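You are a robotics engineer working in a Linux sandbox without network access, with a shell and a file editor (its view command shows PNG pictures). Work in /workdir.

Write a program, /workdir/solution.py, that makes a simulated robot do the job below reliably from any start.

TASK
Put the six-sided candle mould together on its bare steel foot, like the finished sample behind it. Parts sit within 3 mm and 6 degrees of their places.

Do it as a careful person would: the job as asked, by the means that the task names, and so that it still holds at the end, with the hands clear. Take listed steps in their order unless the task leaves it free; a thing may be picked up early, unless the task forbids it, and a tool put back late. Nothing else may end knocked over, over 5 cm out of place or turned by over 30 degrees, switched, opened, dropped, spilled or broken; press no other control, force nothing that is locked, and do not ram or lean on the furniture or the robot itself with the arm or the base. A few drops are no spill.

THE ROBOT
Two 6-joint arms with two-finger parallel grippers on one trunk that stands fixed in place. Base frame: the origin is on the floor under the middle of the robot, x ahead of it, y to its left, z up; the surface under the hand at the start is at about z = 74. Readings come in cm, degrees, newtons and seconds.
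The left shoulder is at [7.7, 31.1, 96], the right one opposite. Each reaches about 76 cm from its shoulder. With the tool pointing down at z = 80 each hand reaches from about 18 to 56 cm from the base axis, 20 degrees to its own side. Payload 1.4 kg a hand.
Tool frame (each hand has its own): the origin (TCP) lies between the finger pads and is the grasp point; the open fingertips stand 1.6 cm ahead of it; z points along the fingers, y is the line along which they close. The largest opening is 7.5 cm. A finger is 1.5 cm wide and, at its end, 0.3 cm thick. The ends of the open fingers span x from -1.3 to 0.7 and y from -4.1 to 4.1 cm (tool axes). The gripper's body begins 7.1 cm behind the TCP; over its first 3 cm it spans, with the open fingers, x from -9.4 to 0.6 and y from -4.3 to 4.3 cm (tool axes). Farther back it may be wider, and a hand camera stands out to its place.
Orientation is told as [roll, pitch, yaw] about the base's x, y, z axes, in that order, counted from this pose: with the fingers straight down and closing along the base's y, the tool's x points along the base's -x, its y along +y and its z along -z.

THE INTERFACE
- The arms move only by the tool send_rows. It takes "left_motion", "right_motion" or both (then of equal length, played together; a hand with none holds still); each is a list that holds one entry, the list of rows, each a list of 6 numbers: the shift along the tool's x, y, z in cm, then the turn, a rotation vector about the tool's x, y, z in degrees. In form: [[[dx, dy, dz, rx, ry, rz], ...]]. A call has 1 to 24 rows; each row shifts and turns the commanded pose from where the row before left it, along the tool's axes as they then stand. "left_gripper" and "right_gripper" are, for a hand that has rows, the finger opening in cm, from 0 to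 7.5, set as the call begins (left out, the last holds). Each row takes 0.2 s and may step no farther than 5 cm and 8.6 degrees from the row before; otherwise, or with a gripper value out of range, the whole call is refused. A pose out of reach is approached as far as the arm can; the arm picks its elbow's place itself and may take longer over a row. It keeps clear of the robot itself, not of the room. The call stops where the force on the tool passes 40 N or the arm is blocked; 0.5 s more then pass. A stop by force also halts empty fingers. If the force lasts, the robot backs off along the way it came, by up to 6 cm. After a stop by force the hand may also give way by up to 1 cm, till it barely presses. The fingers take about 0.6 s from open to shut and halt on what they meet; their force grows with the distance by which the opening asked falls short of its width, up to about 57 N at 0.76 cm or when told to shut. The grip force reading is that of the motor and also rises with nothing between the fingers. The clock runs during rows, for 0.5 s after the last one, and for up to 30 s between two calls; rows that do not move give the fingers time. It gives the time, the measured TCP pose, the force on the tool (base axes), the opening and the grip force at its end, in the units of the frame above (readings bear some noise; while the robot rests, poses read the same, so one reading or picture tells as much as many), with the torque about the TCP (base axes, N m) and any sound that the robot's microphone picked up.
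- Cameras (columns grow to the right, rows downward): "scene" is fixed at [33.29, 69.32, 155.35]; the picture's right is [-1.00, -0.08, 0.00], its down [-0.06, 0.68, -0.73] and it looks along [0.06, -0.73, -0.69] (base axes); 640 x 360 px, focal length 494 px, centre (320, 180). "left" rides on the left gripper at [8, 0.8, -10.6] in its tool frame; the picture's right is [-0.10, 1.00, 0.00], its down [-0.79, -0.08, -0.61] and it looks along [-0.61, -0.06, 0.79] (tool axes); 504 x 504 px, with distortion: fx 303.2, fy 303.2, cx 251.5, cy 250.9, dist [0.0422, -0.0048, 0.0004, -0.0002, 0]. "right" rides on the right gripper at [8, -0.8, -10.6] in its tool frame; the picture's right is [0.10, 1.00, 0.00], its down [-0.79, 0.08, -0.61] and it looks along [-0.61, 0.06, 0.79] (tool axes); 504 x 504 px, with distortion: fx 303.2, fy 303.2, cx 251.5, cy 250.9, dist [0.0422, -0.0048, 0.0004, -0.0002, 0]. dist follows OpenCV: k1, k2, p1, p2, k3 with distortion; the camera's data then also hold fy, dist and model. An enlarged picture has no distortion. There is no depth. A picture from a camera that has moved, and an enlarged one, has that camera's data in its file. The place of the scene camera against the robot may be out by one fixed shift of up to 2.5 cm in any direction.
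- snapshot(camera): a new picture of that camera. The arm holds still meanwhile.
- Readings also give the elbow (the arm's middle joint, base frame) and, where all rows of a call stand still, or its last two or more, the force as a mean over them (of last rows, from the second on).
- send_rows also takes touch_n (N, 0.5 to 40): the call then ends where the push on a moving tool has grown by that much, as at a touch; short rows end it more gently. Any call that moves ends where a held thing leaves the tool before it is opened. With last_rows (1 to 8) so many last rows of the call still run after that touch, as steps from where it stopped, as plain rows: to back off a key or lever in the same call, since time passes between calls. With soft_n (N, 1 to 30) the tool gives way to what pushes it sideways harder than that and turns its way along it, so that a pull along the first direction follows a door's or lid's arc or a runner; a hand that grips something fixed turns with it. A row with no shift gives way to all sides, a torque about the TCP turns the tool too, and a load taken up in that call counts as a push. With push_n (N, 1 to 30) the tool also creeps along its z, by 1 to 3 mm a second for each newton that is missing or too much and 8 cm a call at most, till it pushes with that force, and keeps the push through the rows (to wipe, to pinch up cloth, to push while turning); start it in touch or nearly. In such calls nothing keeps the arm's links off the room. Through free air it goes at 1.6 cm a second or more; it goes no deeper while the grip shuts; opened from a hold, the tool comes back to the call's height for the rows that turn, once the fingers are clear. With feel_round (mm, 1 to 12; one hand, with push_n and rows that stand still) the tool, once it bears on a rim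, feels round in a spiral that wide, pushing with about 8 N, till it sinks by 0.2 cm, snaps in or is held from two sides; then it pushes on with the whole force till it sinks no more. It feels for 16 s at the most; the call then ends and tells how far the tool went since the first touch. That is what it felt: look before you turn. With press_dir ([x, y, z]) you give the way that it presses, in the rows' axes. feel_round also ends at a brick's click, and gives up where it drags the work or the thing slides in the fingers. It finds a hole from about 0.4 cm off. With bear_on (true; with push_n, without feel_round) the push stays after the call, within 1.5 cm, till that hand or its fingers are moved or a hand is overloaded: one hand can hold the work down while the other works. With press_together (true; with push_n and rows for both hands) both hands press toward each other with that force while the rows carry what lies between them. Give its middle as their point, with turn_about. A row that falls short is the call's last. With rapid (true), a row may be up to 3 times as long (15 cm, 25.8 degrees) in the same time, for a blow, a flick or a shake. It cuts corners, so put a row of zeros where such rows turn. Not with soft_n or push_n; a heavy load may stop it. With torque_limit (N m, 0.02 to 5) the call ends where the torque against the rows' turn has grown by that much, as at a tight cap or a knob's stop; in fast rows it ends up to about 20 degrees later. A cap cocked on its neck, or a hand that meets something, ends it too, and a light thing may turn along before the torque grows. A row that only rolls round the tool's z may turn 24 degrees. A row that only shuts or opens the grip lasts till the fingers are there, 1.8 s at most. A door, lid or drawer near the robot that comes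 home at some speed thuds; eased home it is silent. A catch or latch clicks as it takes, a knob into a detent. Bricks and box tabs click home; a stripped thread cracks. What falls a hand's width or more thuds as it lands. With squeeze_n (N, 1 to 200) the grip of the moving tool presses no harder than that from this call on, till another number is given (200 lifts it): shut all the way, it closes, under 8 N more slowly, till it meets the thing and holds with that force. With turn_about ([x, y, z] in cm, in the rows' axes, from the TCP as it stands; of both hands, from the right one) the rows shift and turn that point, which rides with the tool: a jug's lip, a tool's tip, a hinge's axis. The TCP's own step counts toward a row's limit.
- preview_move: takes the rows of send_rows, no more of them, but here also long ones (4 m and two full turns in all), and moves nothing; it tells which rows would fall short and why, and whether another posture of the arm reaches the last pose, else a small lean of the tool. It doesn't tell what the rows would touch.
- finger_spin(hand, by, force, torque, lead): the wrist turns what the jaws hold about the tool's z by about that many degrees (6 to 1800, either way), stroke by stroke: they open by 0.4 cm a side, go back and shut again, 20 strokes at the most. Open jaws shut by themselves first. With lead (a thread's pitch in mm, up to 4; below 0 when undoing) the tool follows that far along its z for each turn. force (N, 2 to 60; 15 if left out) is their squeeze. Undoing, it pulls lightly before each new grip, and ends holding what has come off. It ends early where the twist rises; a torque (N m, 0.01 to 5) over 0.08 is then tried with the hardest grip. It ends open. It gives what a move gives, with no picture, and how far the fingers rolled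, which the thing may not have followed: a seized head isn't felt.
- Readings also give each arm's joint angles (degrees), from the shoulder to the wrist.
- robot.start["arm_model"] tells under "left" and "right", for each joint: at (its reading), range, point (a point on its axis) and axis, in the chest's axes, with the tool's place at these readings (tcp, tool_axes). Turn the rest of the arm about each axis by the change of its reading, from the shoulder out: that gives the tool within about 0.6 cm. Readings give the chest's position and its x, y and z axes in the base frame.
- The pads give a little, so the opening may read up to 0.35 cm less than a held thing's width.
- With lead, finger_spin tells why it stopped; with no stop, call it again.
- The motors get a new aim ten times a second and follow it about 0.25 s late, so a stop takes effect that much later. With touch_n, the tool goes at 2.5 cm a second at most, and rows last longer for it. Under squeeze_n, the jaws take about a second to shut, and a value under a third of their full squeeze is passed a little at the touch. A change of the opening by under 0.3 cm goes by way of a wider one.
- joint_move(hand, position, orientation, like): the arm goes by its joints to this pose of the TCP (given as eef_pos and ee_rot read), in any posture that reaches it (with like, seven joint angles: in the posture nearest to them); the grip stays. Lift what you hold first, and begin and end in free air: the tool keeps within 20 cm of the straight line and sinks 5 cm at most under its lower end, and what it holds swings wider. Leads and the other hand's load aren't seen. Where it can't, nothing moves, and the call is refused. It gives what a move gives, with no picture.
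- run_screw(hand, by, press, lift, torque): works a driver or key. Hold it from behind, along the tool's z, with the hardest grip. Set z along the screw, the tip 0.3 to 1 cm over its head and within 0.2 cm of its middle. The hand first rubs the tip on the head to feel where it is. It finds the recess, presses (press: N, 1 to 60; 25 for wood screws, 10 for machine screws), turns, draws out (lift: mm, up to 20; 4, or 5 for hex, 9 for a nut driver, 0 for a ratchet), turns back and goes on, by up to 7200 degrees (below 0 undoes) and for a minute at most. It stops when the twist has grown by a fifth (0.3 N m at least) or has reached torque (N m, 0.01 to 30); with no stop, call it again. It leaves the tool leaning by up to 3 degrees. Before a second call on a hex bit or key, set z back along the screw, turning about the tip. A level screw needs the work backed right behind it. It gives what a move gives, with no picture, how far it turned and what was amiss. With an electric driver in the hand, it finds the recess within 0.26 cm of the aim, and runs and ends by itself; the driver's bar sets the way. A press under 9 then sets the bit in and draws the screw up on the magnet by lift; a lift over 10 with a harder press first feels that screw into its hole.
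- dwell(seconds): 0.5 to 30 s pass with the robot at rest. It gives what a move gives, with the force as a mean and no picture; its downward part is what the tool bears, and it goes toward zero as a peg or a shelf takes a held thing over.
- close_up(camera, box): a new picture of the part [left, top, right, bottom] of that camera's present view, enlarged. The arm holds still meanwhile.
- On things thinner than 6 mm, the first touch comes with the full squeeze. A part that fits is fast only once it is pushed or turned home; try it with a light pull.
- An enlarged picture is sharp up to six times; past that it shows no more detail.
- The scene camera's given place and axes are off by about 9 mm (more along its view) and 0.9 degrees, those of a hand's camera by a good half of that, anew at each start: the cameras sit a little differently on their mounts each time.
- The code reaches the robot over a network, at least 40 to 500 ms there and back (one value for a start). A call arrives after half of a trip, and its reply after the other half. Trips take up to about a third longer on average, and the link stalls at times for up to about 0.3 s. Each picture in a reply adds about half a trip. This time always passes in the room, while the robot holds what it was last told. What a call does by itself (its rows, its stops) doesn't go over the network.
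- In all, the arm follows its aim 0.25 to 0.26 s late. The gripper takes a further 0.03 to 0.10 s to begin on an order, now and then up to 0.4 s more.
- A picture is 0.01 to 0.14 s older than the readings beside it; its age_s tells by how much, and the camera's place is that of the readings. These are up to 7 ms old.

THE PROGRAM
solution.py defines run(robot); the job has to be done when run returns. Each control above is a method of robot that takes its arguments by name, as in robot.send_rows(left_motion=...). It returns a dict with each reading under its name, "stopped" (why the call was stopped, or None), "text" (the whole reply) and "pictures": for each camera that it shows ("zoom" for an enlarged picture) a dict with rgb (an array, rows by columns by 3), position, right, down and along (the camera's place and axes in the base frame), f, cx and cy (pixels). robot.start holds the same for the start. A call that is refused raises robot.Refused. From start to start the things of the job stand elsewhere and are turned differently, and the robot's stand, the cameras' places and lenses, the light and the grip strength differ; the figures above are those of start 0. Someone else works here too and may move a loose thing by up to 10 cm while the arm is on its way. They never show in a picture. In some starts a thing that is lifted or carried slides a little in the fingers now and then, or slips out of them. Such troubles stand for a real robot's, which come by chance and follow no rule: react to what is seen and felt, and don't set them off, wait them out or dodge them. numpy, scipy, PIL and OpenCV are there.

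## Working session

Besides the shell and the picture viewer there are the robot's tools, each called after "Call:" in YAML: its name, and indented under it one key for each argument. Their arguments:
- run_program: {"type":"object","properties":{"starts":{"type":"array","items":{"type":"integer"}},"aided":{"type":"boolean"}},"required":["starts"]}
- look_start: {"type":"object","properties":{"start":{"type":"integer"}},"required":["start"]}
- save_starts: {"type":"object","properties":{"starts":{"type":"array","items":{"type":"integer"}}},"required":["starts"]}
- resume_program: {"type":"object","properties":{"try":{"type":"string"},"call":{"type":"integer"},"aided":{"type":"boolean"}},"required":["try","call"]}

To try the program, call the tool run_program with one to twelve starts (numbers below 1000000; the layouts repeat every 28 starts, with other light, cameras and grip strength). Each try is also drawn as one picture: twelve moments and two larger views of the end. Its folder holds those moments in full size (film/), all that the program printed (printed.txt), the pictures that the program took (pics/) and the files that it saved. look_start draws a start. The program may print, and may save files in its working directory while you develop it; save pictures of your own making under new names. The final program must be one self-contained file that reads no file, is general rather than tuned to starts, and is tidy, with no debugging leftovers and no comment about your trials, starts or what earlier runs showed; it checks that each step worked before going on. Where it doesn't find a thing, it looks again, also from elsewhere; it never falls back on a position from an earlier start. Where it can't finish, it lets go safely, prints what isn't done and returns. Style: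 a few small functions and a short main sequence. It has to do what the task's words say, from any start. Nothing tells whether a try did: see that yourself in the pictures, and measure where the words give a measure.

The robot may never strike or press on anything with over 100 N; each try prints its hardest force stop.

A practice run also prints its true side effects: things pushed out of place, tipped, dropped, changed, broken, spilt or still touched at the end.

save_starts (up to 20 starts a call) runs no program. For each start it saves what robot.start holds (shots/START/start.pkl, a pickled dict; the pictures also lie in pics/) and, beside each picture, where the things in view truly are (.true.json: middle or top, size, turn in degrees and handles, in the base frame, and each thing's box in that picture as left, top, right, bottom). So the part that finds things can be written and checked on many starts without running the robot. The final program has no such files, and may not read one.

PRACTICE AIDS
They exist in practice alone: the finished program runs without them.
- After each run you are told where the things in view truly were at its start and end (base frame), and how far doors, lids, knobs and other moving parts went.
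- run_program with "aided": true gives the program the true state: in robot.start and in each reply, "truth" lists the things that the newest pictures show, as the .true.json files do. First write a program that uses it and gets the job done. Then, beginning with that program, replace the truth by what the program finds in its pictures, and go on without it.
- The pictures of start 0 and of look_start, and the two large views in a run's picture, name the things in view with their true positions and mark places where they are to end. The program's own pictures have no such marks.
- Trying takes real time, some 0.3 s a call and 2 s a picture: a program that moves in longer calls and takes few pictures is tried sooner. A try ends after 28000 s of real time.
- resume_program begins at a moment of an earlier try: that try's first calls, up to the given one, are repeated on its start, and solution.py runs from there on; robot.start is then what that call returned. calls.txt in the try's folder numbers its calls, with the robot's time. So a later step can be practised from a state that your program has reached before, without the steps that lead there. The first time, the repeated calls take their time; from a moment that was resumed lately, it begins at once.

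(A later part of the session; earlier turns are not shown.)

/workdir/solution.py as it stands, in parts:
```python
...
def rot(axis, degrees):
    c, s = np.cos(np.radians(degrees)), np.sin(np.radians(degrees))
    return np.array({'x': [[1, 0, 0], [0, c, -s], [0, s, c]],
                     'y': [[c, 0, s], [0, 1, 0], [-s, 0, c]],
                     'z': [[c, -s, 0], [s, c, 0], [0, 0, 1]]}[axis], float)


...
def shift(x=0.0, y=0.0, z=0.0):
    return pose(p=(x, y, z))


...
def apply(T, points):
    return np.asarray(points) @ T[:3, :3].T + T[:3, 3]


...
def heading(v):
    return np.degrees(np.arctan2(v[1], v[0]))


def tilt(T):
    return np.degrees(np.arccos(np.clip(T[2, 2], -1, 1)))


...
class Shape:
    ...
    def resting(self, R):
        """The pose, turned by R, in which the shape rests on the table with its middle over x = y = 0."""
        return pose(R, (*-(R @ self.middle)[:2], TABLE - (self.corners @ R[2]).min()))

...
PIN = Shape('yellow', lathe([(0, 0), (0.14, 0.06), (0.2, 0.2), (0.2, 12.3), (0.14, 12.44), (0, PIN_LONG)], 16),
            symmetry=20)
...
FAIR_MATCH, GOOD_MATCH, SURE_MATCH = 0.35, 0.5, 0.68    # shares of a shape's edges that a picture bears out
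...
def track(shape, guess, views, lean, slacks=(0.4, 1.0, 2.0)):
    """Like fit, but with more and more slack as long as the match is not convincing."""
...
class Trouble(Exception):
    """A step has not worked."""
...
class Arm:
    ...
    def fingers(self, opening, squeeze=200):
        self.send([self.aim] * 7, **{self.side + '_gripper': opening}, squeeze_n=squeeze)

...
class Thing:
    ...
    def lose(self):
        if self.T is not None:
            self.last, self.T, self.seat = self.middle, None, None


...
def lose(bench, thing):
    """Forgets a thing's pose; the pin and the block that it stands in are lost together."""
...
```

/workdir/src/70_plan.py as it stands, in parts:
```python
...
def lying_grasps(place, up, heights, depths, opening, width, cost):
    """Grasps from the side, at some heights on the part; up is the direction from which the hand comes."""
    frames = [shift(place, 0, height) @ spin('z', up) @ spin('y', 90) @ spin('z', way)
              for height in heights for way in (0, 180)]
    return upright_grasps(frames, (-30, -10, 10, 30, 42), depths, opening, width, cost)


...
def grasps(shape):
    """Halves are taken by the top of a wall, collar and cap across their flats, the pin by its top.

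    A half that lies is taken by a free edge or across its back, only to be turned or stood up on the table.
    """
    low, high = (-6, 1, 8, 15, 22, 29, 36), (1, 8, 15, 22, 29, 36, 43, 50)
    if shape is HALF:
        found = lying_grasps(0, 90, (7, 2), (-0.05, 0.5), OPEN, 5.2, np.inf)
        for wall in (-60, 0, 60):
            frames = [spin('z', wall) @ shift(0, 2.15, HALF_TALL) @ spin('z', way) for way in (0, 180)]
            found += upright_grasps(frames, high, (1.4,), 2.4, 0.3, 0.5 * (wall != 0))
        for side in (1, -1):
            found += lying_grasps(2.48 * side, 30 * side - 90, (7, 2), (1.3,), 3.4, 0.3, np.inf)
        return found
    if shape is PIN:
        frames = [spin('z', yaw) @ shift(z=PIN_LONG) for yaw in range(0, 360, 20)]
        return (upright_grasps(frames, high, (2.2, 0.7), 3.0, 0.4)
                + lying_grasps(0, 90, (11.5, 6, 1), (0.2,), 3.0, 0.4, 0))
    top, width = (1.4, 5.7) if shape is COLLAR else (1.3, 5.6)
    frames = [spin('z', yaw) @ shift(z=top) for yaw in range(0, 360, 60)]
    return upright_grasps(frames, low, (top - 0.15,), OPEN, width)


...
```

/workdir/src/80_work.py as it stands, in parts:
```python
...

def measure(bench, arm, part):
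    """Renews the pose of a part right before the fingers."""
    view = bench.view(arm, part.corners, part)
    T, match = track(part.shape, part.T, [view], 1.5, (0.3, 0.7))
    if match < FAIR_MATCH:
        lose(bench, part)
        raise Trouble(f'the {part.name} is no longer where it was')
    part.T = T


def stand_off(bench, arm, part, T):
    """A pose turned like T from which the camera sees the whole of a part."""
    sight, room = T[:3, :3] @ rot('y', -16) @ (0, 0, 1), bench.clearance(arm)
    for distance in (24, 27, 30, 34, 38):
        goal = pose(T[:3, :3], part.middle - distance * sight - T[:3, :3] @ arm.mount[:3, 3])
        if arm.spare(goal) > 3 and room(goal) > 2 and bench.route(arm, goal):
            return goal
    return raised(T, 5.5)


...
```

Call:
run_program:
  starts: [1,2,3,4,5,6,7,8,9,10]
  aided: true

```text
start 1: the program ran to its end; ended at 618 s after 310 calls; force stops 0; side effects: none; picture: runs/025_start1/film.png
truly, at the start (base frame, cm): brass wick pin middle [51.3, -18.0, 80.7], turned -125.0 degrees; clear mould half middle [50.6, 8.1, 78.2], turned -91.0 degrees; clear mould half middle [56.5, 6.4, 78.2], turned 79.0 degrees; red collar middle [38.4, -3.5, 74.7], turned 58.0 degrees; black centring cap middle [54.5, -33.1, 74.8], turned 8.0 degrees; short amber wall middle [30.7, 53.0, 77.0], turned -90.0 degrees; short amber wall middle [34.9, 53.0, 77.0], turned -90.0 degrees; long amber wall middle [39.1, 53.0, 77.0], turned -90.0 degrees; wall rest middle [37.0, 53.0, 74.9], turned -90.0 degrees; long amber wall middle [43.3, 53.0, 77.0], turned -90.0 degrees; pin block middle [51.4, -18.1, 75.3], turned -125.0 degrees; mould foot middle [50.0, -6.0, 75.4], turned -90.0 degrees; glass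 dome middle [52.0, -50.0, 83.1], turned -90.0 degrees; green stem holder middle [39.0, -56.0, 75.6], turned -90.0 degrees
truly, at the end (base frame, cm): brass wick pin middle [50.0, -6.0, 80.6], turned -109.0 degrees; clear mould half middle [51.3, -6.0, 80.0], turned -90.0 degrees; clear mould half middle [48.7, -6.0, 80.0], turned 90.0 degrees; red collar middle [50.1, -5.9, 80.5], turned 30.0 degrees; black centring cap middle [50.0, -5.9, 84.2], turned 30.0 degrees; short amber wall middle [30.7, 53.0, 77.0], turned -90.0 degrees; short amber wall middle [34.9, 53.0, 77.0], turned -90.0 degrees; glass dome middle [52.0, -50.0, 83.1], turned -90.0 degrees; long amber wall middle [39.1, 53.0, 77.0], turned -90.0 degrees; pin block middle [51.3, -18.1, 75.3], turned -125.0 degrees; wall rest middle [37.0, 53.0, 74.9], turned -90.0 degrees; long amber wall middle [43.3, 53.0, 77.0], turned -90.0 degrees; green stem holder middle [39.0, -56.0, 75.6], turned -90.0 degrees; mould foot middle [50.0, -6.0, 75.4], turned -90.0 degrees
forced drop ('half', 1, 'swing')
the arm stopped: the thing left the tool
The mould is together.
calls 310 fits 277 real 1103 cpu 126

start 2: the program ran to its end; ended at 598 s after 282 calls; force stops 0; side effects: none; picture: runs/025_start2/film.png
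truly, at the start (base frame, cm): brass wick pin middle [49.2, -19.0, 80.7], turned -83.0 degrees; clear mould half middle [47.1, 12.1, 78.2], turned -152.0 degrees; clear mould half middle [39.0, -18.7, 78.2], turned -95.0 degrees; red collar middle [52.5, -27.8, 74.7], turned -33.0 degrees; black centring cap middle [37.4, -4.5, 74.8], turned 41.0 degrees; pin block middle [49.4, -19.1, 75.3], turned -83.0 degrees; mould foot middle [50.0, -6.0, 75.4], turned -90.0 degrees; glass dome middle [52.0, -50.0, 83.1], turned -90.0 degrees; green stem holder middle [39.0, -56.0, 75.6], turned -90.0 degrees
truly, at the end (base frame, cm): brass wick pin middle [33.0, 1.7, 74.2], turned -34.0 degrees; clear mould half middle [48.7, -5.9, 80.0], turned 90.0 degrees; clear mould half middle [51.3, -6.0, 80.0], turned -90.0 degrees; red collar middle [50.0, -6.0, 80.5], turned -30.0 degrees; black centring cap middle [37.4, -4.5, 74.8], turned 41.0 degrees; short amber wall middle [30.7, 53.0, 77.0], turned -90.0 degrees; pin block middle [49.4, -19.1, 75.3], turned -83.0 degrees; short amber wall middle [34.9, 53.0, 77.0], turned -90.0 degrees; long amber wall middle [39.1, 53.0, 77.0], turned -90.0 degrees; glass dome middle [52.0, -50.0, 83.1], turned -90.0 degrees; wall rest middle [37.0, 53.0, 74.9], turned -90.0 degrees; long amber wall middle [43.3, 53.0, 77.0], turned -90.0 degrees; mould foot middle [50.0, -6.0, 75.4], turned -90.0 degrees
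forced drop ('pin', 0, 'swing')
the arm stopped: the thing left the tool
the fingers do not get down to the wick pin
the fingers do not get down to the wick pin
the fingers do not get down to the wick pin
the fingers do not get down to the wick pin
Not fitted: wick pin, cap
calls 282 fits 264 real 980 cpu 119

start 3: the program ran to its end; ended at 804 s after 347 calls; force stops 0; side effects: none; picture: runs/025_start3/film.png
truly, at the start (base frame, cm): brass wick pin middle [43.6, -7.8, 80.7], turned -87.0 degrees; clear mould half middle [35.7, 20.6, 78.2], turned 154.0 degrees; clear mould half middle [46.0, 16.6, 78.2], turned 141.0 degrees; red collar middle [59.1, -13.1, 74.7], turned -22.0 degrees; black centring cap middle [32.3, 5.8, 74.8], turned -114.0 degrees; green stem holder middle [34.0, -46.0, 75.6], turned -90.0 degrees; glass dome middle [47.0, -40.0, 83.1], turned -90.0 degrees; mould foot middle [45.0, 4.0, 75.4], turned -90.0 degrees; walnut base middle [45.0, -60.0, 75.3], turned -90.0 degrees; pin block middle [43.7, -7.9, 75.3], turned -87.0 degrees; finished sample middle [62.5, 6.0, 81.9], turned -90.0 degrees; leaflet middle [63.4, -63.0, 88.8], turned -90.0 degrees
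truly, at the end (base frame, cm): brass wick pin middle [45.0, 4.0, 80.6], turned -72.0 degrees; clear mould half middle [46.3, 4.0, 80.0], turned -90.0 degrees; clear mould half middle [43.7, 4.1, 80.0], turned 90.0 degrees; red collar middle [45.0, 4.1, 80.5], turned -30.0 degrees; black centring cap middle [45.0, 4.0, 84.2], turned -90.0 degrees; glass dome middle [47.0, -40.0, 83.1], turned -90.0 degrees; green stem holder middle [34.0, -46.0, 75.6], turned -90.0 degrees; pin block middle [43.6, -7.8, 75.3], turned -87.0 degrees; mould foot middle [45.0, 4.0, 75.4], turned -90.0 degrees; short amber wall middle [25.7, 63.0, 77.0], turned -90.0 degrees; short amber wall middle [29.9, 63.0, 77.0], turned -90.0 degrees; long amber wall middle [34.1, 63.0, 77.0], turned -90.0 degrees
forced drop ('half', 0, 'swing')
the arm stopped: the thing left the tool
The mould is together.
calls 347 fits 279 real 1327 cpu 139

start 4: the program ran to its end; ended at 677 s after 316 calls; force stops 0; side effects: none; picture: runs/025_start4/film.png
truly, at the start (base frame, cm): brass wick pin middle [47.6, -12.0, 80.7], turned -82.0 degrees; clear mould half middle [26.1, -5.9, 78.2], turned 159.0 degrees; clear mould half middle [35.1, -15.7, 78.2], turned -176.0 degrees; red collar middle [25.2, 17.6, 74.7], turned 93.0 degrees; black centring cap middle [47.1, -23.0, 74.8], turned -34.0 degrees; mould foot middle [40.0, -1.0, 75.4], turned -90.0 degrees; glass dome middle [42.0, -45.0, 83.1], turned -90.0 degrees; pin block middle [47.7, -12.0, 75.3], turned -82.0 degrees; finished sample middle [57.5, 1.0, 81.9], turned -90.0 degrees; green stem holder middle [29.0, -51.0, 75.6], turned -90.0 degrees
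truly, at the end (base frame, cm): brass wick pin middle [40.0, -1.0, 80.6], turned -60.0 degrees; clear mould half middle [38.7, -1.0, 80.0], turned 90.0 degrees; clear mould half middle [41.3, -1.0, 80.0], turned -90.0 degrees; red collar middle [40.0, -1.0, 80.5], turned 149.0 degrees; black centring cap middle [40.0, -1.0, 84.2], turned 29.0 degrees; glass dome middle [42.0, -45.0, 83.1], turned -90.0 degrees; green stem holder middle [29.0, -51.0, 75.6], turned -90.0 degrees; pin block middle [47.6, -12.1, 75.3], turned -82.0 degrees; short amber wall middle [24.9, 58.0, 77.0], turned -90.0 degrees; long amber wall middle [29.1, 58.0, 77.0], turned -90.0 degrees; short amber wall middle [20.7, 58.0, 77.0], turned -90.0 degrees; mould foot middle [40.0, -1.0, 75.4], turned -90.0 degrees; long amber wall middle [33.3, 58.0, 77.0], turned -90.0 degrees; wall rest middle [27.0, 58.0, 74.9], turned -90.0 degrees
forced drop ('half', 0, 'lift')
the arm stopped: the thing left the tool
The mould is together.
calls 316 fits 269 real 1173 cpu 141

start 5: the program ran to its end; ended at 623 s after 292 calls; force stops 0; side effects: none; picture: runs/025_start5/film.png
truly, at the start (base frame, cm): brass wick pin middle [38.4, -22.4, 80.7], turned -69.0 degrees; clear mould half middle [39.2, 6.3, 78.2], turned -160.0 degrees; clear mould half middle [48.6, 12.0, 78.2], turned 82.0 degrees; red collar middle [25.1, 5.0, 74.7], turned 18.0 degrees; black centring cap middle [29.0, -19.5, 74.8], turned -163.0 degrees; long amber wall middle [29.1, 53.0, 77.0], turned -90.0 degrees; short amber wall middle [24.9, 53.0, 77.0], turned -90.0 degrees; pin block middle [38.6, -22.4, 75.3], turned -69.0 degrees; long amber wall middle [33.3, 53.0, 77.0], turned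 -90.0 degrees; short amber wall middle [20.7, 53.0, 77.0], turned -90.0 degrees; wall rest middle [27.0, 53.0, 74.9], turned -90.0 degrees; mould foot middle [40.0, -6.0, 75.4], turned -90.0 degrees; glass dome middle [42.0, -50.0, 83.1], turned -90.0 degrees; finished sample middle [57.5, -4.0, 81.9], turned -90.0 degrees; green stem holder middle [29.0, -56.0, 75.6], turned -90.0 degrees
truly, at the end (base frame, cm): brass wick pin middle [40.0, -6.0, 80.6], turned -55.0 degrees; clear mould half middle [41.3, -6.0, 80.0], turned -89.0 degrees; clear mould half middle [38.7, -6.0, 80.0], turned 91.0 degrees; red collar middle [40.0, -6.0, 80.5], turned -29.0 degrees; black centring cap middle [40.0, -6.0, 84.2], turned 151.0 degrees; pin block middle [38.6, -22.4, 75.3], turned -69.0 degrees; glass dome middle [42.0, -50.0, 83.1], turned -90.0 degrees; long amber wall middle [29.1, 53.0, 77.0], turned -90.0 degrees; short amber wall middle [24.9, 53.0, 77.0], turned -90.0 degrees; long amber wall middle [33.3, 53.0, 77.0], turned -90.0 degrees; short amber wall middle [20.7, 53.0, 77.0], turned -90.0 degrees; mould foot middle [40.0, -6.0, 75.4], turned -90.0 degrees; wall rest middle [27.0, 53.0, 74.9], turned -90.0 degrees; green stem holder middle [29.0, -56.0, 75.6], turned -90.0 degrees
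forced drop ('half', 1, 'swing')
the arm stopped: the thing left the tool
the collar is no longer where it was
The mould is together.
calls 292 fits 252 real 1090 cpu 109

start 6: the program ran to its end; ended at 506 s after 221 calls; force stops 0; side effects: none; picture: runs/025_start6/film.png
truly, at the start (base frame, cm): brass wick pin middle [59.7, -20.7, 80.7], turned -100.0 degrees; clear mould half middle [43.4, 1.3, 78.2], turned 48.0 degrees; clear mould half middle [42.0, -8.8, 78.2], turned 31.0 degrees; red collar middle [54.1, -32.0, 74.7], turned -164.0 degrees; black centring cap middle [44.3, -26.6, 74.8], turned 55.0 degrees; mould foot middle [55.0, -6.0, 75.4], turned -90.0 degrees; pin block middle [59.8, -20.8, 75.3], turned -100.0 degrees; glass dome middle [57.0, -50.0, 83.1], turned -90.0 degrees; green stem holder middle [44.0, -56.0, 75.6], turned -90.0 degrees
truly, at the end (base frame, cm): brass wick pin middle [51.8, -12.0, 74.2], turned -134.0 degrees; clear mould half middle [53.7, -6.0, 80.0], turned 89.0 degrees; clear mould half middle [56.3, -6.0, 80.0], turned -91.0 degrees; red collar middle [55.0, -6.0, 80.5], turned -151.0 degrees; black centring cap middle [44.3, -26.6, 74.8], turned 55.0 degrees; short amber wall middle [35.7, 53.0, 77.0], turned -90.0 degrees; short amber wall middle [39.9, 53.0, 77.0], turned -90.0 degrees; long amber wall middle [44.1, 53.0, 77.0], turned -90.0 degrees; wall rest middle [42.0, 53.0, 74.9], turned -90.0 degrees; glass dome middle [57.0, -50.0, 83.1], turned -90.0 degrees; long amber wall middle [48.3, 53.0, 77.0], turned -90.0 degrees; green stem holder middle [44.0, -56.0, 75.6], turned -90.0 degrees; pin block middle [59.8, -20.9, 75.3], turned -100.0 degrees
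forced drop ('pin', 0, 'swing')
the arm stopped: the thing left the tool
no grasp fits the wick pin
no grasp fits the wick pin
no grasp fits the wick pin
no grasp fits the wick pin
Not fitted: wick pin, cap
calls 221 fits 317 real 829 cpu 127

start 7: the program ran to its end; ended at 706 s after 345 calls; force stops 0; side effects: none; picture: runs/025_start7/film.png
truly, at the start (base frame, cm): brass wick pin middle [54.9, -14.5, 80.7], turned -78.0 degrees; clear mould half middle [30.8, -6.3, 78.2], turned -71.0 degrees; clear mould half middle [41.4, 10.0, 78.2], turned 29.0 degrees; red collar middle [43.6, -20.1, 74.7], turned 115.0 degrees; black centring cap middle [42.3, -32.7, 74.8], turned -49.0 degrees; glass dome middle [47.0, -50.0, 83.1], turned -90.0 degrees; mould foot middle [45.0, -6.0, 75.4], turned -90.0 degrees; pin block middle [55.1, -14.6, 75.3], turned -78.0 degrees; green stem holder middle [34.0, -56.0, 75.6], turned -90.0 degrees; finished sample middle [62.5, -4.0, 81.9], turned -90.0 degrees
truly, at the end (base frame, cm): brass wick pin middle [45.0, -6.0, 80.6], turned -61.0 degrees; clear mould half middle [46.3, -6.0, 80.0], turned -90.0 degrees; clear mould half middle [43.7, -6.0, 80.0], turned 90.0 degrees; red collar middle [45.0, -6.1, 80.5], turned 150.0 degrees; black centring cap middle [45.0, -6.1, 84.2], turned 30.0 degrees; short amber wall middle [25.7, 53.0, 77.0], turned -90.0 degrees; short amber wall middle [29.9, 53.0, 77.0], turned -90.0 degrees; glass dome middle [47.0, -50.0, 83.1], turned -90.0 degrees; long amber wall middle [34.1, 53.0, 77.0], turned -90.0 degrees; long amber wall middle [38.3, 53.0, 77.0], turned -90.0 degrees; wall rest middle [32.0, 53.0, 74.9], turned -90.0 degrees; mould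 foot middle [45.0, -6.0, 75.4], turned -90.0 degrees; green stem holder middle [34.0, -56.0, 75.6], turned -90.0 degrees; pin block middle [54.9, -14.6, 75.3], turned -78.0 degrees
forced drop ('half', 0, 'swing')
the arm stopped: the thing left the tool
the fingers do not get down to the second half
The mould is together.
calls 345 fits 272 real 1234 cpu 131

start 8: the program ran to its end; ended at 636 s after 298 calls; force stops 0; side effects: none; picture: runs/025_start8/film.png
truly, at the start (base frame, cm): brass wick pin middle [49.5, -9.7, 80.7], turned -102.0 degrees; clear mould half middle [37.8, 13.4, 78.2], turned -104.0 degrees; clear mould half middle [57.5, -6.6, 78.2], turned 178.0 degrees; red collar middle [45.7, 16.1, 74.7], turned 131.0 degrees; black centring cap middle [35.5, 2.4, 74.8], turned 3.0 degrees; pin block middle [49.7, -9.8, 75.3], turned -102.0 degrees; mould foot middle [50.0, 4.0, 75.4], turned -90.0 degrees; glass dome middle [52.0, -40.0, 83.1], turned -90.0 degrees; green stem holder middle [39.0, -46.0, 75.6], turned -90.0 degrees; finished sample middle [67.5, 6.0, 81.9], turned -90.0 degrees
truly, at the end (base frame, cm): brass wick pin middle [50.0, 4.0, 80.6], turned -93.0 degrees; clear mould half middle [51.3, 4.0, 80.0], turned -90.0 degrees; clear mould half middle [48.7, 4.0, 80.0], turned 90.0 degrees; red collar middle [50.0, 4.0, 80.5], turned 90.0 degrees; black centring cap middle [50.0, 4.0, 84.2], turned 30.0 degrees; glass dome middle [52.0, -40.0, 83.1], turned -90.0 degrees; green stem holder middle [39.0, -46.0, 75.6], turned -90.0 degrees; pin block middle [49.4, -9.5, 75.3], turned -102.0 degrees; mould foot middle [50.0, 4.0, 75.4], turned -90.0 degrees; short amber wall middle [30.7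, 63.0, 77.0], turned -90.0 degrees
forced drop ('half', 0, 'lift')
the arm stopped: the thing left the tool
The mould is together.
calls 298 fits 248 real 1088 cpu 107

start 9: the program ran to its end; ended at 2398 s after 491 calls; force stops 0; side effects: none; picture: runs/025_start9/film.png
truly, at the start (base frame, cm): brass wick pin middle [59.4, -9.0, 80.7], turned -87.0 degrees; clear mould half middle [46.2, 9.6, 78.2], turned 83.0 degrees; clear mould half middle [37.2, 11.0, 78.2], turned 157.0 degrees; red collar middle [47.2, -17.4, 74.7], turned -91.0 degrees; black centring cap middle [33.9, 2.5, 74.8], turned 1.0 degrees; mould foot middle [45.0, -1.0, 75.4], turned -90.0 degrees; finished sample middle [62.5, 1.0, 81.9], turned -90.0 degrees; glass dome middle [47.0, -45.0, 83.1], turned -90.0 degrees; pin block middle [59.6, -9.1, 75.3], turned -87.0 degrees
truly, at the end (base frame, cm): brass wick pin middle [59.4, -9.0, 80.7], turned -87.0 degrees; clear mould half middle [39.0, 4.5, 75.7], turned 160.0 degrees; clear mould half middle [46.3, -1.0, 80.0], turned -90.0 degrees; red collar middle [47.2, -17.4, 74.7], turned -91.0 degrees; black centring cap middle [33.9, 2.5, 74.8], turned 1.0 degrees; glass dome middle [47.0, -45.0, 83.1], turned -90.0 degrees; short amber wall middle [25.7, 58.0, 77.0], turned -90.0 degrees; short amber wall middle [29.9, 58.0, 77.0], turned -90.0 degrees; long amber wall middle [34.1, 58.0, 77.0], turned -90.0 degrees; long amber wall middle [38.3, 58.0, 77.0], turned -90.0 degrees; wall rest middle [32.0, 58.0, 74.9], turned -90.0 degrees; mould foot middle [45.0, -1.0, 75.4], turned -90.0 degrees
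forced drop ('half', 1, 'swing')
the arm stopped: the thing left the tool
not found: second half
not found: second half
no grasp fits the second half
not found: second half
Not fitted: second half, collar, wick pin, cap
calls 491 fits 909 real 3841 cpu 1599

start 10: the program ran to its end; ended at 668 s after 280 calls; force stops 0; side effects: none; picture: runs/025_start10/film.png
truly, at the start (base frame, cm): brass wick pin middle [55.1, -8.7, 80.7], turned -62.0 degrees; clear mould half middle [43.5, 20.1, 78.2], turned -1.0 degrees; clear mould half middle [55.8, 15.5, 78.2], turned 26.0 degrees; red collar middle [44.7, -6.7, 74.7], turned 84.0 degrees; black centring cap middle [46.4, -20.6, 74.8], turned -59.0 degrees; short amber wall middle [35.7, 63.0, 77.0], turned -90.0 degrees; short amber wall middle [39.9, 63.0, 77.0], turned -90.0 degrees; pin block middle [55.3, -8.7, 75.3], turned -62.0 degrees; long amber wall middle [44.1, 63.0, 77.0], turned -90.0 degrees; wall rest middle [42.0, 63.0, 74.9], turned -90.0 degrees; long amber wall middle [48.3, 63.0, 77.0], turned -90.0 degrees; mould foot middle [55.0, 4.0, 75.4], turned -90.0 degrees; glass dome middle [57.0, -40.0, 83.1], turned -90.0 degrees; green stem holder middle [44.0, -46.0, 75.6], turned -90.0 degrees
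truly, at the end (base frame, cm): brass wick pin middle [38.4, 11.7, 74.2], turned -42.0 degrees; clear mould half middle [56.3, 4.0, 80.0], turned -90.0 degrees; clear mould half middle [53.7, 3.9, 80.0], turned 90.0 degrees; red collar middle [55.1, 3.9, 80.5], turned 90.0 degrees; black centring cap middle [46.4, -20.6, 74.8], turned -59.0 degrees; glass dome middle [57.0, -40.0, 83.1], turned -90.0 degrees; pin block middle [55.1, -8.7, 75.3], turned -63.0 degrees; short amber wall middle [35.7, 63.0, 77.0], turned -90.0 degrees
forced drop ('pin', 0, 'swing')
the arm stopped: the thing left the tool
the fingers do not get down to the wick pin
the fingers do not get down to the wick pin
the fingers do not get down to the wick pin
the fingers do not get down to the wick pin
Not fitted: wick pin, cap
calls 280 fits 249 real 1003 cpu 122
```

```bash
cd /workdir; ls runs | tail -12 | tr '\n' ' '; echo; for s in 2 10; do echo "== $s"; n=$(grep -n "FORCED" runs/025_start$s/trace.txt | cut -d: -f1); tail -n +$n runs/025_start$s/trace.txt | awk '/> next_move/{f=1} f{print} /! pick/{if(f) exit}' | grep -v '> line\|> settle\|> fingers\|> observe\|> confirm\|< confirm' | cut -c1-170 | sed 's/  */ /g; s/ [0-9.]*s$//' | tail -26; done
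```

```text
024_start43 024_start46 025_start1 025_start10 025_start2 025_start3 025_start4 025_start5 025_start6 025_start7 025_start8 025_start9 
== 2
 192 384.5 > next_move 
 192 384.5 < next_move wick pin right cost 8.9 final False q=[ 23. 42. 100. 31. 5. 23.] idx 161 pitch 10
 192 384.5 > pick right wick pin 
 193 400.6 < fingers 3.01
 193 400.6 > travel right [ 42.63 -12.81 86.1 ]
 194 402.9 > locate right wick pin
 195 402.9 fit#223 pin m=0.79 d=[ 0.04 -0.17 0.06 -0.41 0.11 -0. ] at=[ 36.58 -13.51 73.92] tilt=89.5 vis=[1.0]
 195 402.9 > travel right [ 42.36 -13.78 78.73]
 197 405.1 fit#224 pin m=0.72 d=[ 0.02 0.32 0.04 0.25 -0.23 0. ] at=[ 36.62 -13.47 74.27] tilt=89.7 vis=[1.0]
 198 407.3 < line miss [-0.18 -0.03 -0.08] 0.7
 199 411.7 < settle miss [-0.09 -0.01 -0.12] 0.7
 200 411.7 fit#225 pin m=0.74 d=[ 0. -0.27 0.16 -0.35 0. -0. ] at=[ 36.78 -13.47 73.96] tilt=89.4 vis=[1.0]
 201 416.4 < settle miss [-0.07 -0.03 -0.06] 0.2
 202 416.4 fit#226 pin m=0.74 d=[ 0.03 -0.14 0.09 -0.54 -0.03 -0. ] at=[ 36.88 -13.45 73.77] tilt=88.8 vis=[1.0]
 203 419.3 < line miss [-0.17 -0.05 0.4 ] 0.6
 204 419.3 fit#227 pin m=0.80 d=[ 0.01 -0.06 0.03 -0.13 -0.09 -0. ] at=[ 36.91 -13.43 73.69] tilt=88.7 vis=[1.0]
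 205 421.4 < line miss [-0.22 -0.03 0.47] 0.6
 206 421.4 fit#228 pin m=0.76 d=[ 0.06 -0.04 0.02 -0.32 0.04 -0. ] at=[ 36.93 -13.37 73.61] tilt=88.4 vis=[1.0]
 207 423.5 < line miss [-0.01 0.01 0.12] 0.1
 207 423.5 ! pick Trouble('the fingers do not get down to the wick pin')
== 10
 189 426.1 > next_move 
 189 426.1 < next_move wick pin right cost 9.3 final False q=[ 19. 53. 77. 42. -11. -55.] idx 171 pitch 10
 189 426.1 > pick right wick pin 
 190 444.1 < fingers 3.01
 190 444.1 > travel right [49.66 -9.97 86.38]
 191 448.0 > locate right wick pin
 192 448.0 fit#215 pin m=0.72 d=[ 0.1 -0.43 0.19 -0.06 -0.32 0. ] at=[ 49.18 -16.27 73.69] tilt=89.6 vis=[1.0]
 192 448.0 fit#216 pin m=0.42 d=[ 0.33 -0.1 0.04 -0.09 -3.27 0. ] at=[ 48.99 -18.22 74. ] tilt=89.5 vis=[0.92]
 192 448.0 > travel right [ 49.35 -15.49 78.47]
 194 450.9 fit#217 pin m=0.66 d=[ 0.06 -0.51 -0.08 0.02 -0.16 -0. ] at=[ 49.09 -16.32 73.18] tilt=89.6 vis=[1.0]
 194 450.9 fit#218 pin m=0.71 d=[ 0.1 -0.99 0.23 1.47 -0.04 -0. ] at=[ 49.13 -16.01 72.86] tilt=91.0 vis=[1.0]
 195 453.6 < line miss [-0.17 0.07 -0.06] 0.3
 196 458.2 < settle miss [-0.04 0.03 -0.08] 0.1
 197 458.2 fit#219 pin m=0.81 d=[ 0.09 0.32 0.03 -0.01 0.22 0. ] at=[ 49.08 -15.97 73.18] tilt=91.0 vis=[1.0]
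 198 461.0 < line miss [-0.03 0.01 0.77] 0.2
 199 461.0 fit#220 pin m=0.84 d=[ 0.03 0.19 0.13 -0.29 0.05 -0. ] at=[ 49.09 -15.83 73.33] tilt=90.7 vis=[1.0]
 200 463.7 < line miss [-0.07 -0.04 0.62] 0.3
 201 463.7 fit#221 pin m=0.83 d=[ 0.08 -0.04 0.04 0.05 0.05 -0. ] at=[ 49.03 -15.78 73.29] tilt=90.8 vis=[1.0]
 202 466.3 < line miss [ 0. -0.08 -0.22] 0.4
 202 466.3 ! pick Trouble('the fingers do not get down to the wick pin')
```

```bash
cd /workdir; python - <<'E'
p='src/80_work.py'
s=open(p).read()
old=s[s.index('def measure('):s.index('def stand_off(')]
new='''def measure(bench, arm, part):
    """Renews the pose of a part right before the fingers. A lying pin is too thin to show its distance."""
    view = bench.view(arm, part.corners, part)
    T, match = track(part.shape, part.T, [view], 1.5, (0.3, 0.7))
    if match < FAIR_MATCH:
        lose(bench, part)
        raise Trouble(f'the {part.name} is no longer where it was')
    if part is bench.pin and tilt(T) > 85:
        middle = apply(T, PIN.middle)
        flat = PIN.resting(rot('z', heading(T[:2, 2]) + 90) @ rot('x', 90))
        ray = (middle - view.eye) / (middle - view.eye)[2]
        T = shift(*(middle + ray * (flat[2, 3] - middle[2]))[:2]) @ flat
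    part.T = T


'''
s=s.replace(old,new)
open(p,'w').write(s)
p='src/70_plan.py'
s=open(p).read()
s=s.replace("lying_grasps(0, 90, (11.5, 6, 1), (0.2,), 3.0, 0.4, 0))","lying_grasps(0, 90, (11.5, 6, 1), (0.27,), 3.0, 0.4, 0))")
open(p,'w').write(s)
E
cd dev; python t_lie.py pin 2 4 2>&1 | grep -v hidden; cd ..; python dev/build.py debug.py drop.py; python -c "import ast;ast.parse(open('/workdir/solution.py').read())"
```

```text
2 arch at [ 53. -16.] rel [  3. -10.] axis 9 ['r152:16', 'l148:12', 'the wick pin has slipped out', 'l156:12', 'the wick pin has slipped out', 'Not fitted: wick pin, cap'] ['cap', 'pin'] tab -0.7 35s
4 arch at [ 38. -16.] rel [ -2. -15.] axis -58 ['l172:13', 'r148:9', 'the wick pin has slipped out', 'r147:10', 'the wick pin has slipped out', 'Not fitted: wick pin, cap'] ['cap', 'pin'] tab -0.7 45s
```

```bash
cd /workdir; sed -i 's/(11.5, 6, 1), (0.27,)/(11.5, 6, 1), (0.2,)/' src/70_plan.py; cd dev; python t_lie.py pin 2 2>&1 | grep -v hidden; cd ..; python dev/build.py debug.py drop.py
```

```text
2 arch at [ 53. -16.] rel [  3. -10.] axis 9 ['r152:9', 'l149:6', 'the wick pin has slipped out', 'l149:8', 'the wick pin has slipped out', 'Not fitted: wick pin, cap'] ['cap', 'pin'] tab -0.6 33s
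```

Call:
run_program:
  starts: [2,10,14,18,22]
  aided: true

```text
start 2: the program ran to its end; ended at 799 s after 381 calls; force stops 0; side effects: none; picture: runs/026_start2/film.png
truly, at the start (base frame, cm): brass wick pin middle [49.2, -19.0, 80.7], turned -83.0 degrees; clear mould half middle [47.1, 12.1, 78.2], turned -152.0 degrees; clear mould half middle [39.0, -18.7, 78.2], turned -95.0 degrees; red collar middle [52.5, -27.8, 74.7], turned -33.0 degrees; black centring cap middle [37.4, -4.5, 74.8], turned 41.0 degrees; pin block middle [49.4, -19.1, 75.3], turned -83.0 degrees; mould foot middle [50.0, -6.0, 75.4], turned -90.0 degrees; glass dome middle [52.0, -50.0, 83.1], turned -90.0 degrees; green stem holder middle [39.0, -56.0, 75.6], turned -90.0 degrees
truly, at the end (base frame, cm): brass wick pin middle [50.0, -6.0, 80.6], turned -87.0 degrees; clear mould half middle [48.7, -6.0, 80.0], turned 90.0 degrees; clear mould half middle [51.3, -6.0, 80.0], turned -90.0 degrees; red collar middle [50.0, -6.0, 80.5], turned -30.0 degrees; black centring cap middle [50.0, -6.0, 84.2], turned 30.0 degrees; short amber wall middle [30.7, 53.0, 77.0], turned -90.0 degrees; pin block middle [49.5, -19.0, 75.3], turned -83.0 degrees; short amber wall middle [34.9, 53.0, 77.0], turned -90.0 degrees; long amber wall middle [39.1, 53.0, 77.0], turned -90.0 degrees; glass dome middle [52.0, -50.0, 83.1], turned -90.0 degrees; wall rest middle [37.0, 53.0, 74.9], turned -90.0 degrees; long amber wall middle [43.3, 53.0, 77.0], turned -90.0 degrees; mould foot middle [50.0, -6.0, 75.4], turned -90.0 degrees
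forced drop ('pin', 0, 'swing')
the arm stopped: the thing left the tool
the fingers do not get down to the wick pin
The mould is together.
calls 381 fits 370 real 1079 cpu 130

start 10: the program ran to its end; ended at 774 s after 337 calls; force stops 0; side effects: none; picture: runs/026_start10/film.png
truly, at the start (base frame, cm): brass wick pin middle [55.1, -8.7, 80.7], turned -62.0 degrees; clear mould half middle [43.5, 20.1, 78.2], turned -1.0 degrees; clear mould half middle [55.8, 15.5, 78.2], turned 26.0 degrees; red collar middle [44.7, -6.7, 74.7], turned 84.0 degrees; black centring cap middle [46.4, -20.6, 74.8], turned -59.0 degrees; short amber wall middle [35.7, 63.0, 77.0], turned -90.0 degrees; short amber wall middle [39.9, 63.0, 77.0], turned -90.0 degrees; pin block middle [55.3, -8.7, 75.3], turned -62.0 degrees; long amber wall middle [44.1, 63.0, 77.0], turned -90.0 degrees; wall rest middle [42.0, 63.0, 74.9], turned -90.0 degrees; long amber wall middle [48.3, 63.0, 77.0], turned -90.0 degrees; mould foot middle [55.0, 4.0, 75.4], turned -90.0 degrees; glass dome middle [57.0, -40.0, 83.1], turned -90.0 degrees; green stem holder middle [44.0, -46.0, 75.6], turned -90.0 degrees
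truly, at the end (base frame, cm): brass wick pin middle [55.0, 4.0, 80.6], turned 57.0 degrees; clear mould half middle [56.4, 4.0, 80.0], turned -90.0 degrees; clear mould half middle [53.8, 4.0, 80.0], turned 90.0 degrees; red collar middle [55.1, 4.0, 80.5], turned 90.0 degrees; black centring cap middle [55.1, 4.0, 84.2], turned 30.0 degrees; glass dome middle [57.0, -40.0, 83.1], turned -90.0 degrees; pin block middle [55.2, -8.6, 75.3], turned -63.0 degrees; short amber wall middle [35.7, 63.0, 77.0], turned -90.0 degrees
forced drop ('pin', 0, 'swing')
the arm stopped: the thing left the tool
The mould is together.
calls 337 fits 306 real 986 cpu 110

start 14: the program ran to its end; ended at 556 s after 229 calls; force stops 0; side effects: none; picture: runs/026_start14/film.png
truly, at the start (base frame, cm): brass wick pin middle [59.0, -1.9, 80.7], turned -74.0 degrees; clear mould half middle [40.3, 22.3, 78.2], turned 108.0 degrees; clear mould half middle [55.0, 27.6, 78.2], turned -178.0 degrees; red collar middle [40.0, -7.1, 74.7], turned 141.0 degrees; black centring cap middle [47.2, -18.2, 74.8], turned -23.0 degrees; mould foot middle [50.0, 9.0, 75.4], turned -90.0 degrees; glass dome middle [52.0, -35.0, 83.1], turned -90.0 degrees; green stem holder middle [39.0, -41.0, 75.6], turned -90.0 degrees; pin block middle [59.2, -2.0, 75.3], turned -74.0 degrees; finished sample middle [67.5, 11.0, 81.9], turned -90.0 degrees
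truly, at the end (base frame, cm): brass wick pin middle [46.8, 1.8, 74.2], turned -120.0 degrees; clear mould half middle [48.7, 9.0, 80.0], turned 90.0 degrees; clear mould half middle [51.3, 9.0, 80.0], turned -91.0 degrees; red collar middle [50.0, 9.0, 80.5], turned 149.0 degrees; black centring cap middle [47.2, -18.2, 74.8], turned -23.0 degrees; glass dome middle [52.0, -35.0, 83.1], turned -90.0 degrees; green stem holder middle [39.0, -41.0, 75.6], turned -90.0 degrees; mould foot middle [50.0, 9.0, 75.4], turned -90.0 degrees
forced drop ('pin', 0, 'swing')
the arm stopped: the thing left the tool
the wick pin is no longer where it was
no grasp fits the wick pin
the wick pin has slipped out
no grasp fits the wick pin
Not fitted: wick pin, cap
calls 229 fits 350 real 736 cpu 145

start 18: the program ran to its end; ended at 781 s after 342 calls; force stops 0; side effects: none; picture: runs/026_start18/film.png
truly, at the start (base frame, cm): brass wick pin middle [51.2, -14.3, 80.7], turned -117.0 degrees; clear mould half middle [41.5, 15.9, 78.2], turned -158.0 degrees; clear mould half middle [38.0, -6.8, 78.2], turned -131.0 degrees; red collar middle [39.8, -19.4, 74.7], turned -45.0 degrees; black centring cap middle [54.2, -21.7, 74.8], turned 176.0 degrees; pin block middle [51.3, -14.5, 75.3], turned -117.0 degrees; glass dome middle [52.0, -45.0, 83.1], turned -90.0 degrees; mould foot middle [50.0, -1.0, 75.4], turned -90.0 degrees; green stem holder middle [39.0, -51.0, 75.6], turned -90.0 degrees; finished sample middle [67.5, 1.0, 81.9], turned -90.0 degrees
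truly, at the end (base frame, cm): brass wick pin middle [50.0, -1.0, 80.6], turned -173.0 degrees; clear mould half middle [48.7, -1.0, 80.0], turned 90.0 degrees; clear mould half middle [51.3, -1.0, 80.0], turned -90.0 degrees; red collar middle [50.0, -1.0, 80.5], turned -29.0 degrees; black centring cap middle [50.0, -1.0, 84.2], turned 150.0 degrees; glass dome middle [52.0, -45.0, 83.1], turned -90.0 degrees; green stem holder middle [39.0, -51.0, 75.6], turned -90.0 degrees; pin block middle [51.2, -14.5, 75.3], turned -117.0 degrees; short amber wall middle [30.7, 58.0, 77.0], turned -90.0 degrees; short amber wall middle [34.9, 58.0, 77.0], turned -90.0 degrees; long amber wall middle [39.1, 58.0, 77.0], turned -90.0 degrees; wall rest middle [37.0, 58.0, 74.9], turned -90.0 degrees; long amber wall middle [43.3, 58.0, 77.0], turned -90.0 degrees
forced drop ('pin', 0, 'swing')
the arm stopped: the thing left the tool
The mould is together.
calls 342 fits 285 real 1010 cpu 122

start 22: the program ran to its end; ended at 511 s after 240 calls; force stops 0; side effects: none; picture: runs/026_start22/film.png
truly, at the start (base frame, cm): brass wick pin middle [50.8, -10.6, 80.7], turned -117.0 degrees; clear mould half middle [48.2, 21.4, 78.2], turned -22.0 degrees; clear mould half middle [35.5, 17.0, 78.2], turned 22.0 degrees; red collar middle [37.8, 7.0, 74.7], turned 44.0 degrees; black centring cap middle [41.1, -8.3, 74.8], turned 49.0 degrees; green stem holder middle [39.0, -46.0, 75.6], turned -90.0 degrees; glass dome middle [52.0, -40.0, 83.1], turned -90.0 degrees; mould foot middle [50.0, 4.0, 75.4], turned -90.0 degrees; walnut base middle [50.0, -60.0, 75.3], turned -90.0 degrees; pin block middle [50.9, -10.8, 75.3], turned -117.0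 degrees; finished sample middle [67.5, 6.0, 81.9], turned -90.0 degrees
truly, at the end (base frame, cm): brass wick pin middle [33.7, 10.0, 74.2], turned 172.0 degrees; clear mould half middle [51.3, 4.0, 80.0], turned -90.0 degrees; clear mould half middle [48.7, 4.0, 80.0], turned 90.0 degrees; red collar middle [50.0, 4.0, 80.5], turned 29.0 degrees; black centring cap middle [41.1, -8.3, 74.8], turned 49.0 degrees; mould foot middle [50.0, 4.0, 75.4], turned -90.0 degrees; pin block middle [50.8, -10.8, 75.3], turned -117.0 degrees; glass dome middle [52.0, -40.0, 83.1], turned -90.0 degrees; finished sample middle [67.5, 6.0, 81.9], turned -90.0 degrees; green stem holder middle [39.0, -46.0, 75.6], turned -90.0 degrees
forced drop ('pin', 0, 'swing')
the arm stopped: the thing left the tool
the wick pin is no longer where it was
the left arm has no clear way
the left arm has no clear way
the left arm has no clear way
the left arm has no clear way
Not fitted: wick pin, cap
calls 240 fits 266 real 672 cpu 94
```

```bash
cd /workdir; for s in 22 14; do echo "== $s"; n=$(grep -n "FORCED" runs/026_start$s/trace.txt | cut -d: -f1); tail -n +$n runs/026_start$s/trace.txt | grep -v '> line\|> settle\|> fingers\|> observe\|> confirm\|< confirm\|find_pin' | awk '!(/fit#/ && /m=0\.[0-4]/)' | cut -c1-150 | sed 's/  */ /g; s/ [0-9.]*s$//' | head -62; done
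```

```text
== 22
 202 409.1 FORCED DROP wick pin ('pin', 0, 'swing') [47.89 -9.65 93.69]
 204 412.4 ! travel Trouble('the arm stopped: the thing left the tool')
 204 412.4 ! insert Trouble('the arm stopped: the thing left the tool')
 204 412.4 ! assemble Trouble('the arm stopped: the thing left the tool')
 204 412.4 > assemble 
 204 412.4 > free_hand right
 205 414.4 < fingers 0.0
 205 414.4 > lose wick pin
 205 414.4 > survey 
 205 414.4 > visit right 44.00 0.00
 205 414.4 > travel right [ 33.82 -15.5 103.84]
 207 418.1 TRUTH ('pin', [45.5, -2.3, 74.2], -158.0, 90)
 209 418.1 > seek right wick pin 40.00
 210 418.1 fit#250 pin m=0.76 d=[ 0.05 -0.15 -0.11 0.11 0.05 0. ] at=[43.72 2.43 74.06] tilt=90.1 vis=[1.0]
 210 418.1 < seek True
 210 418.1 > next_move 
 210 418.1 < next_move wick pin right cost 11.0 final False q=[ 30. 56. 72. 48. -9. -79.] idx 146 pitch 10
 210 418.1 > pick right wick pin 
 211 435.6 < fingers 3.0
 211 435.6 > travel right [46.03 -6. 88.06]
 212 440.8 > locate right wick pin
 213 440.8 fit#253 pin m=0.69 d=[ 0.02 0.09 -0.21 -0.16 0.23 -0. ] at=[43.14 2.88 74.14] tilt=89.9 vis=[1.0]
 213 440.8 > travel right [47.2 -8.08 78.84]
 215 444.9 < line miss [0.28 0.26 0.8 ] 1.2
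 216 444.9 fit#254 pin m=0.76 d=[ 0.12 -0.14 0.07 0.45 -0.39 0. ] at=[43.32 2.87 74.05] tilt=90.4 vis=[1.0]
 217 447.0 < line miss [0.4 0.21 0.79] 0.9
 218 451.4 < settle miss [0.31 0.24 0.71] 1.0
 219 451.4 fit#255 pin m=0.69 d=[-0.01 0.01 -0.04 0.42 0.06 -0. ] at=[43.37 2.72 74.25] tilt=90.4 vis=[1.0]
 220 456.2 < settle miss [0.22 0.18 0.41] 0.7
 221 456.2 fit#256 pin m=0.64 d=[ 0.03 0.33 0.05 -0.33 -0.08 -0. ] at=[43.42 2.7 74.49] tilt=89.7 vis=[1.0]
 221 456.2 fit#257 pin m=0.69 d=[ 0.04 0.41 0.28 -2.7 0.12 -0. ] at=[43.49 2.47 74.32] tilt=87.3 vis=[1.0]
 222 461.1 < settle miss [0.13 0.05 0.35] 0.2
 223 461.1 fit#258 pin m=0.70 d=[-0. 0.28 -0.1 -0.69 -0.25 -0. ] at=[43.25 3.07 74.4 ] tilt=89.3 vis=[1.0]
 224 465.8 < settle miss [ 0.04 0.11 -0.04] 0.3
 225 465.8 fit#259 pin m=0.64 d=[ 0.02 0.3 -0.14 -0.21 0.03 -0. ] at=[43.07 3.54 74.48] tilt=89.8 vis=[1.0]
 225 465.8 fit#260 pin m=0.66 d=[ 0.04 0.52 0.39 0.19 0.05 -0. ] at=[43.26 3.05 74.75] tilt=90.2 vis=[1.0]
 226 468.4 < line miss [ 0. 0.06 -0.04] 0.6
 227 468.4 fit#261 pin m=0.60 d=[-0.01 0.19 -0.15 0.04 0.12 -0. ] at=[42.84 4.06 74.39] tilt=90.0 vis=[1.0]
 227 468.4 fit#262 pin m=0.61 d=[-0.01 0.2 0.17 -0.38 0.18 -0. ] at=[42.94 3.75 74.35] tilt=89.6 vis=[1.0]
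 228 472.0 < fingers 0.27
 229 475.5 < line miss [ 0.08 -0.07 -0.34] 0.3
 229 475.5 < pick opening 0.27
 229 475.5 > recheck 
 229 475.5 > put_down right [34.93 17.1 74.22]
 229 475.5 > travel right [32.93 5.23 78.62]
 231 480.7 TRUTH ('pin', [33.6, 9.6, 76.0], 172.0, 91)
 232 482.6 < line miss [-0.06 -0.01 -0.14] 0.5
 233 487.1 < settle miss [-0.12 -0.14 -0.39] 0.4
 234 490.5 < line miss [0.04 0. 0.66] 0.3
 234 490.5 > let_go right 2.27
 235 493.2 < fingers 2.27
 236 495.6 < line miss [ 0.11 0.02 -0.07] 0.2
 236 495.6 > survey 
 236 495.6 > next_move 
 236 495.6 < next_move wick pin left cost 5.9 final True q=[-54. 63. 73. 70. -19. 40.] idx 149 pitch 30
 236 495.6 > pick left wick pin 
 236 495.6 > travel right [ 25.49 -29.47 104.62]
 238 505.1 < fingers 3.0
 238 505.1 > travel left [32.92 5.62 81.14]
 239 510.4 > locate left wick pin
 240 510.4 TRUTH ('pin', [33.7, 10.0, 74.2], 172.0, 90)
 240 510.4 fit#266 pin m=0.58 d=[-0.34 -0.23 0.17 0.03 0.36 -0. ] at=[35.28 15.75 73.99] tilt=90.1 vis=[1.0]
== 14
 172 376.9 FORCED DROP wick pin ('pin', 0, 'swing') [52.27 -2.14 95.61]
 174 380.4 ! travel Trouble('the arm stopped: the thing left the tool')
 174 380.4 ! insert Trouble('the arm stopped: the thing left the tool')
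 174 380.4 ! assemble Trouble('the arm stopped: the thing left the tool')
 174 380.4 > assemble 
 174 380.4 > free_hand right
 175 382.5 < fingers 0.0
 175 382.5 > lose wick pin
 175 382.5 > survey 
 175 382.5 > visit right 44.00 0.00
 175 382.5 > travel right [ 39.78 -8.59 102.3 ]
 177 385.8 TRUTH ('pin', [46.8, 1.8, 74.2], -120.0, 90) ('half', [51.3, 9.0, 80.0], -91.0, 0) ('collar', [50.0, 9.0, 80.5], 149.0, 0) ('block', [58
 179 385.8 > seek right wick pin 40.00
 180 385.8 fit#220 pin m=0.64 d=[ 0.07 -0.01 -0.03 -0.74 1.17 -0. ] at=[41.01 3.99 74.11] tilt=89.3 vis=[1.0]
 180 385.8 < seek True
 180 385.8 > next_move 
 180 385.8 < next_move wick pin left cost 9.3 final False q=[-35. 57. 75. 18. -1. -1.] idx 152 pitch 31
 180 385.8 > pick left wick pin 
 180 385.8 > travel right [ 26.33 -28.01 103.74]
 182 410.7 < fingers 3.02
 182 410.7 > travel left [41.55 2.68 85.93]
 183 415.6 > locate left wick pin
 184 415.6 fit#223 pin m=0.55 d=[-0.44 -0.05 0.01 -0.04 -0.05 0. ] at=[41.27 3.62 74.05] tilt=89.2 vis=[1.0]
 184 415.6 > lose wick pin
 184 415.6 ! locate Trouble('the wick pin is no longer where it was')
 184 415.6 ! pick Trouble('the wick pin is no longer where it was')
 184 415.6 ! assemble Trouble('the wick pin is no longer where it was')
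 184 415.6 > assemble 
 184 415.6 > survey 
 184 415.6 > visit left 44.00 0.00
 184 415.6 > travel left [ 34.43 8.25 102.91]
 185 419.5 < line miss [0.11 0.03 0.04] 0.3
 189 422.1 > seek left wick pin 40.00
 190 422.1 fit#250 pin m=0.81 d=[-0.03 0.07 0.02 -0.31 -0.46 -0. ] at=[64.27 15.52 74.24] tilt=89.7 vis=[0.62]
 190 422.1 < seek True
 190 422.1 > next_move 
 190 422.1 > lose wick pin
 190 422.1 ! next_move Trouble('no grasp fits the wick pin')
 190 422.1 ! assemble Trouble('no grasp fits the wick pin')
 190 422.1 > assemble 
 190 422.1 > survey 
 190 422.1 > visit left 44.00 0.00
 190 422.1 > travel left [ 51.94 18.67 100.03]
 194 442.2 > seek left wick pin 40.00
 195 442.2 < seek False
 195 442.2 > visit right 44.00 0.00
 195 442.2 > travel left [ 26.65 27.57 104.7 ]
 196 454.0 > travel right [ 36.45 -12.43 102.6 ]
 200 458.8 > seek right wick pin 40.00
 201 458.8 fit#307 pin m=0.74 d=[ 0.06 -0.05 -0.12 -0.92 1.53 -0. ] at=[40.9 3.75 74.05] tilt=89.1 vis=[1.0]
 201 458.8 < seek True
 201 458.8 > next_move 
 201 458.8 < next_move wick pin left cost 10.0 final False q=[-36. 51. 83. 36. -0. -2.] idx 171 pitch 11
 201 458.8 > pick left wick pin 
 201 458.8 > travel right [ 26.33 -28.01 103.74]
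 202 481.6 > travel left [45.07 0.15 86.92]
 203 487.2 > locate left wick pin
 204 487.2 fit#310 pin m=0.62 d=[ 0.01 0.08 -0.09 0.34 -1.18 0. ] at=[41.4 4.16 74.16] tilt=89.4 vis=[1.0]
 204 487.2 > travel left [42.06 3.72 78.98]
 206 492.3 < line miss [ 0.12 -0. 0.03] 0.3
 207 492.3 fit#311 pin m=0.70 d=[-0.02 -0.41 0.08 0.29 1.35 0. ] at=[41.38 3.97 73.78] tilt=89.7 vis=[1.0]
 208 494.8 < line miss [-0.03 -0.09 0.12] 0.1
```

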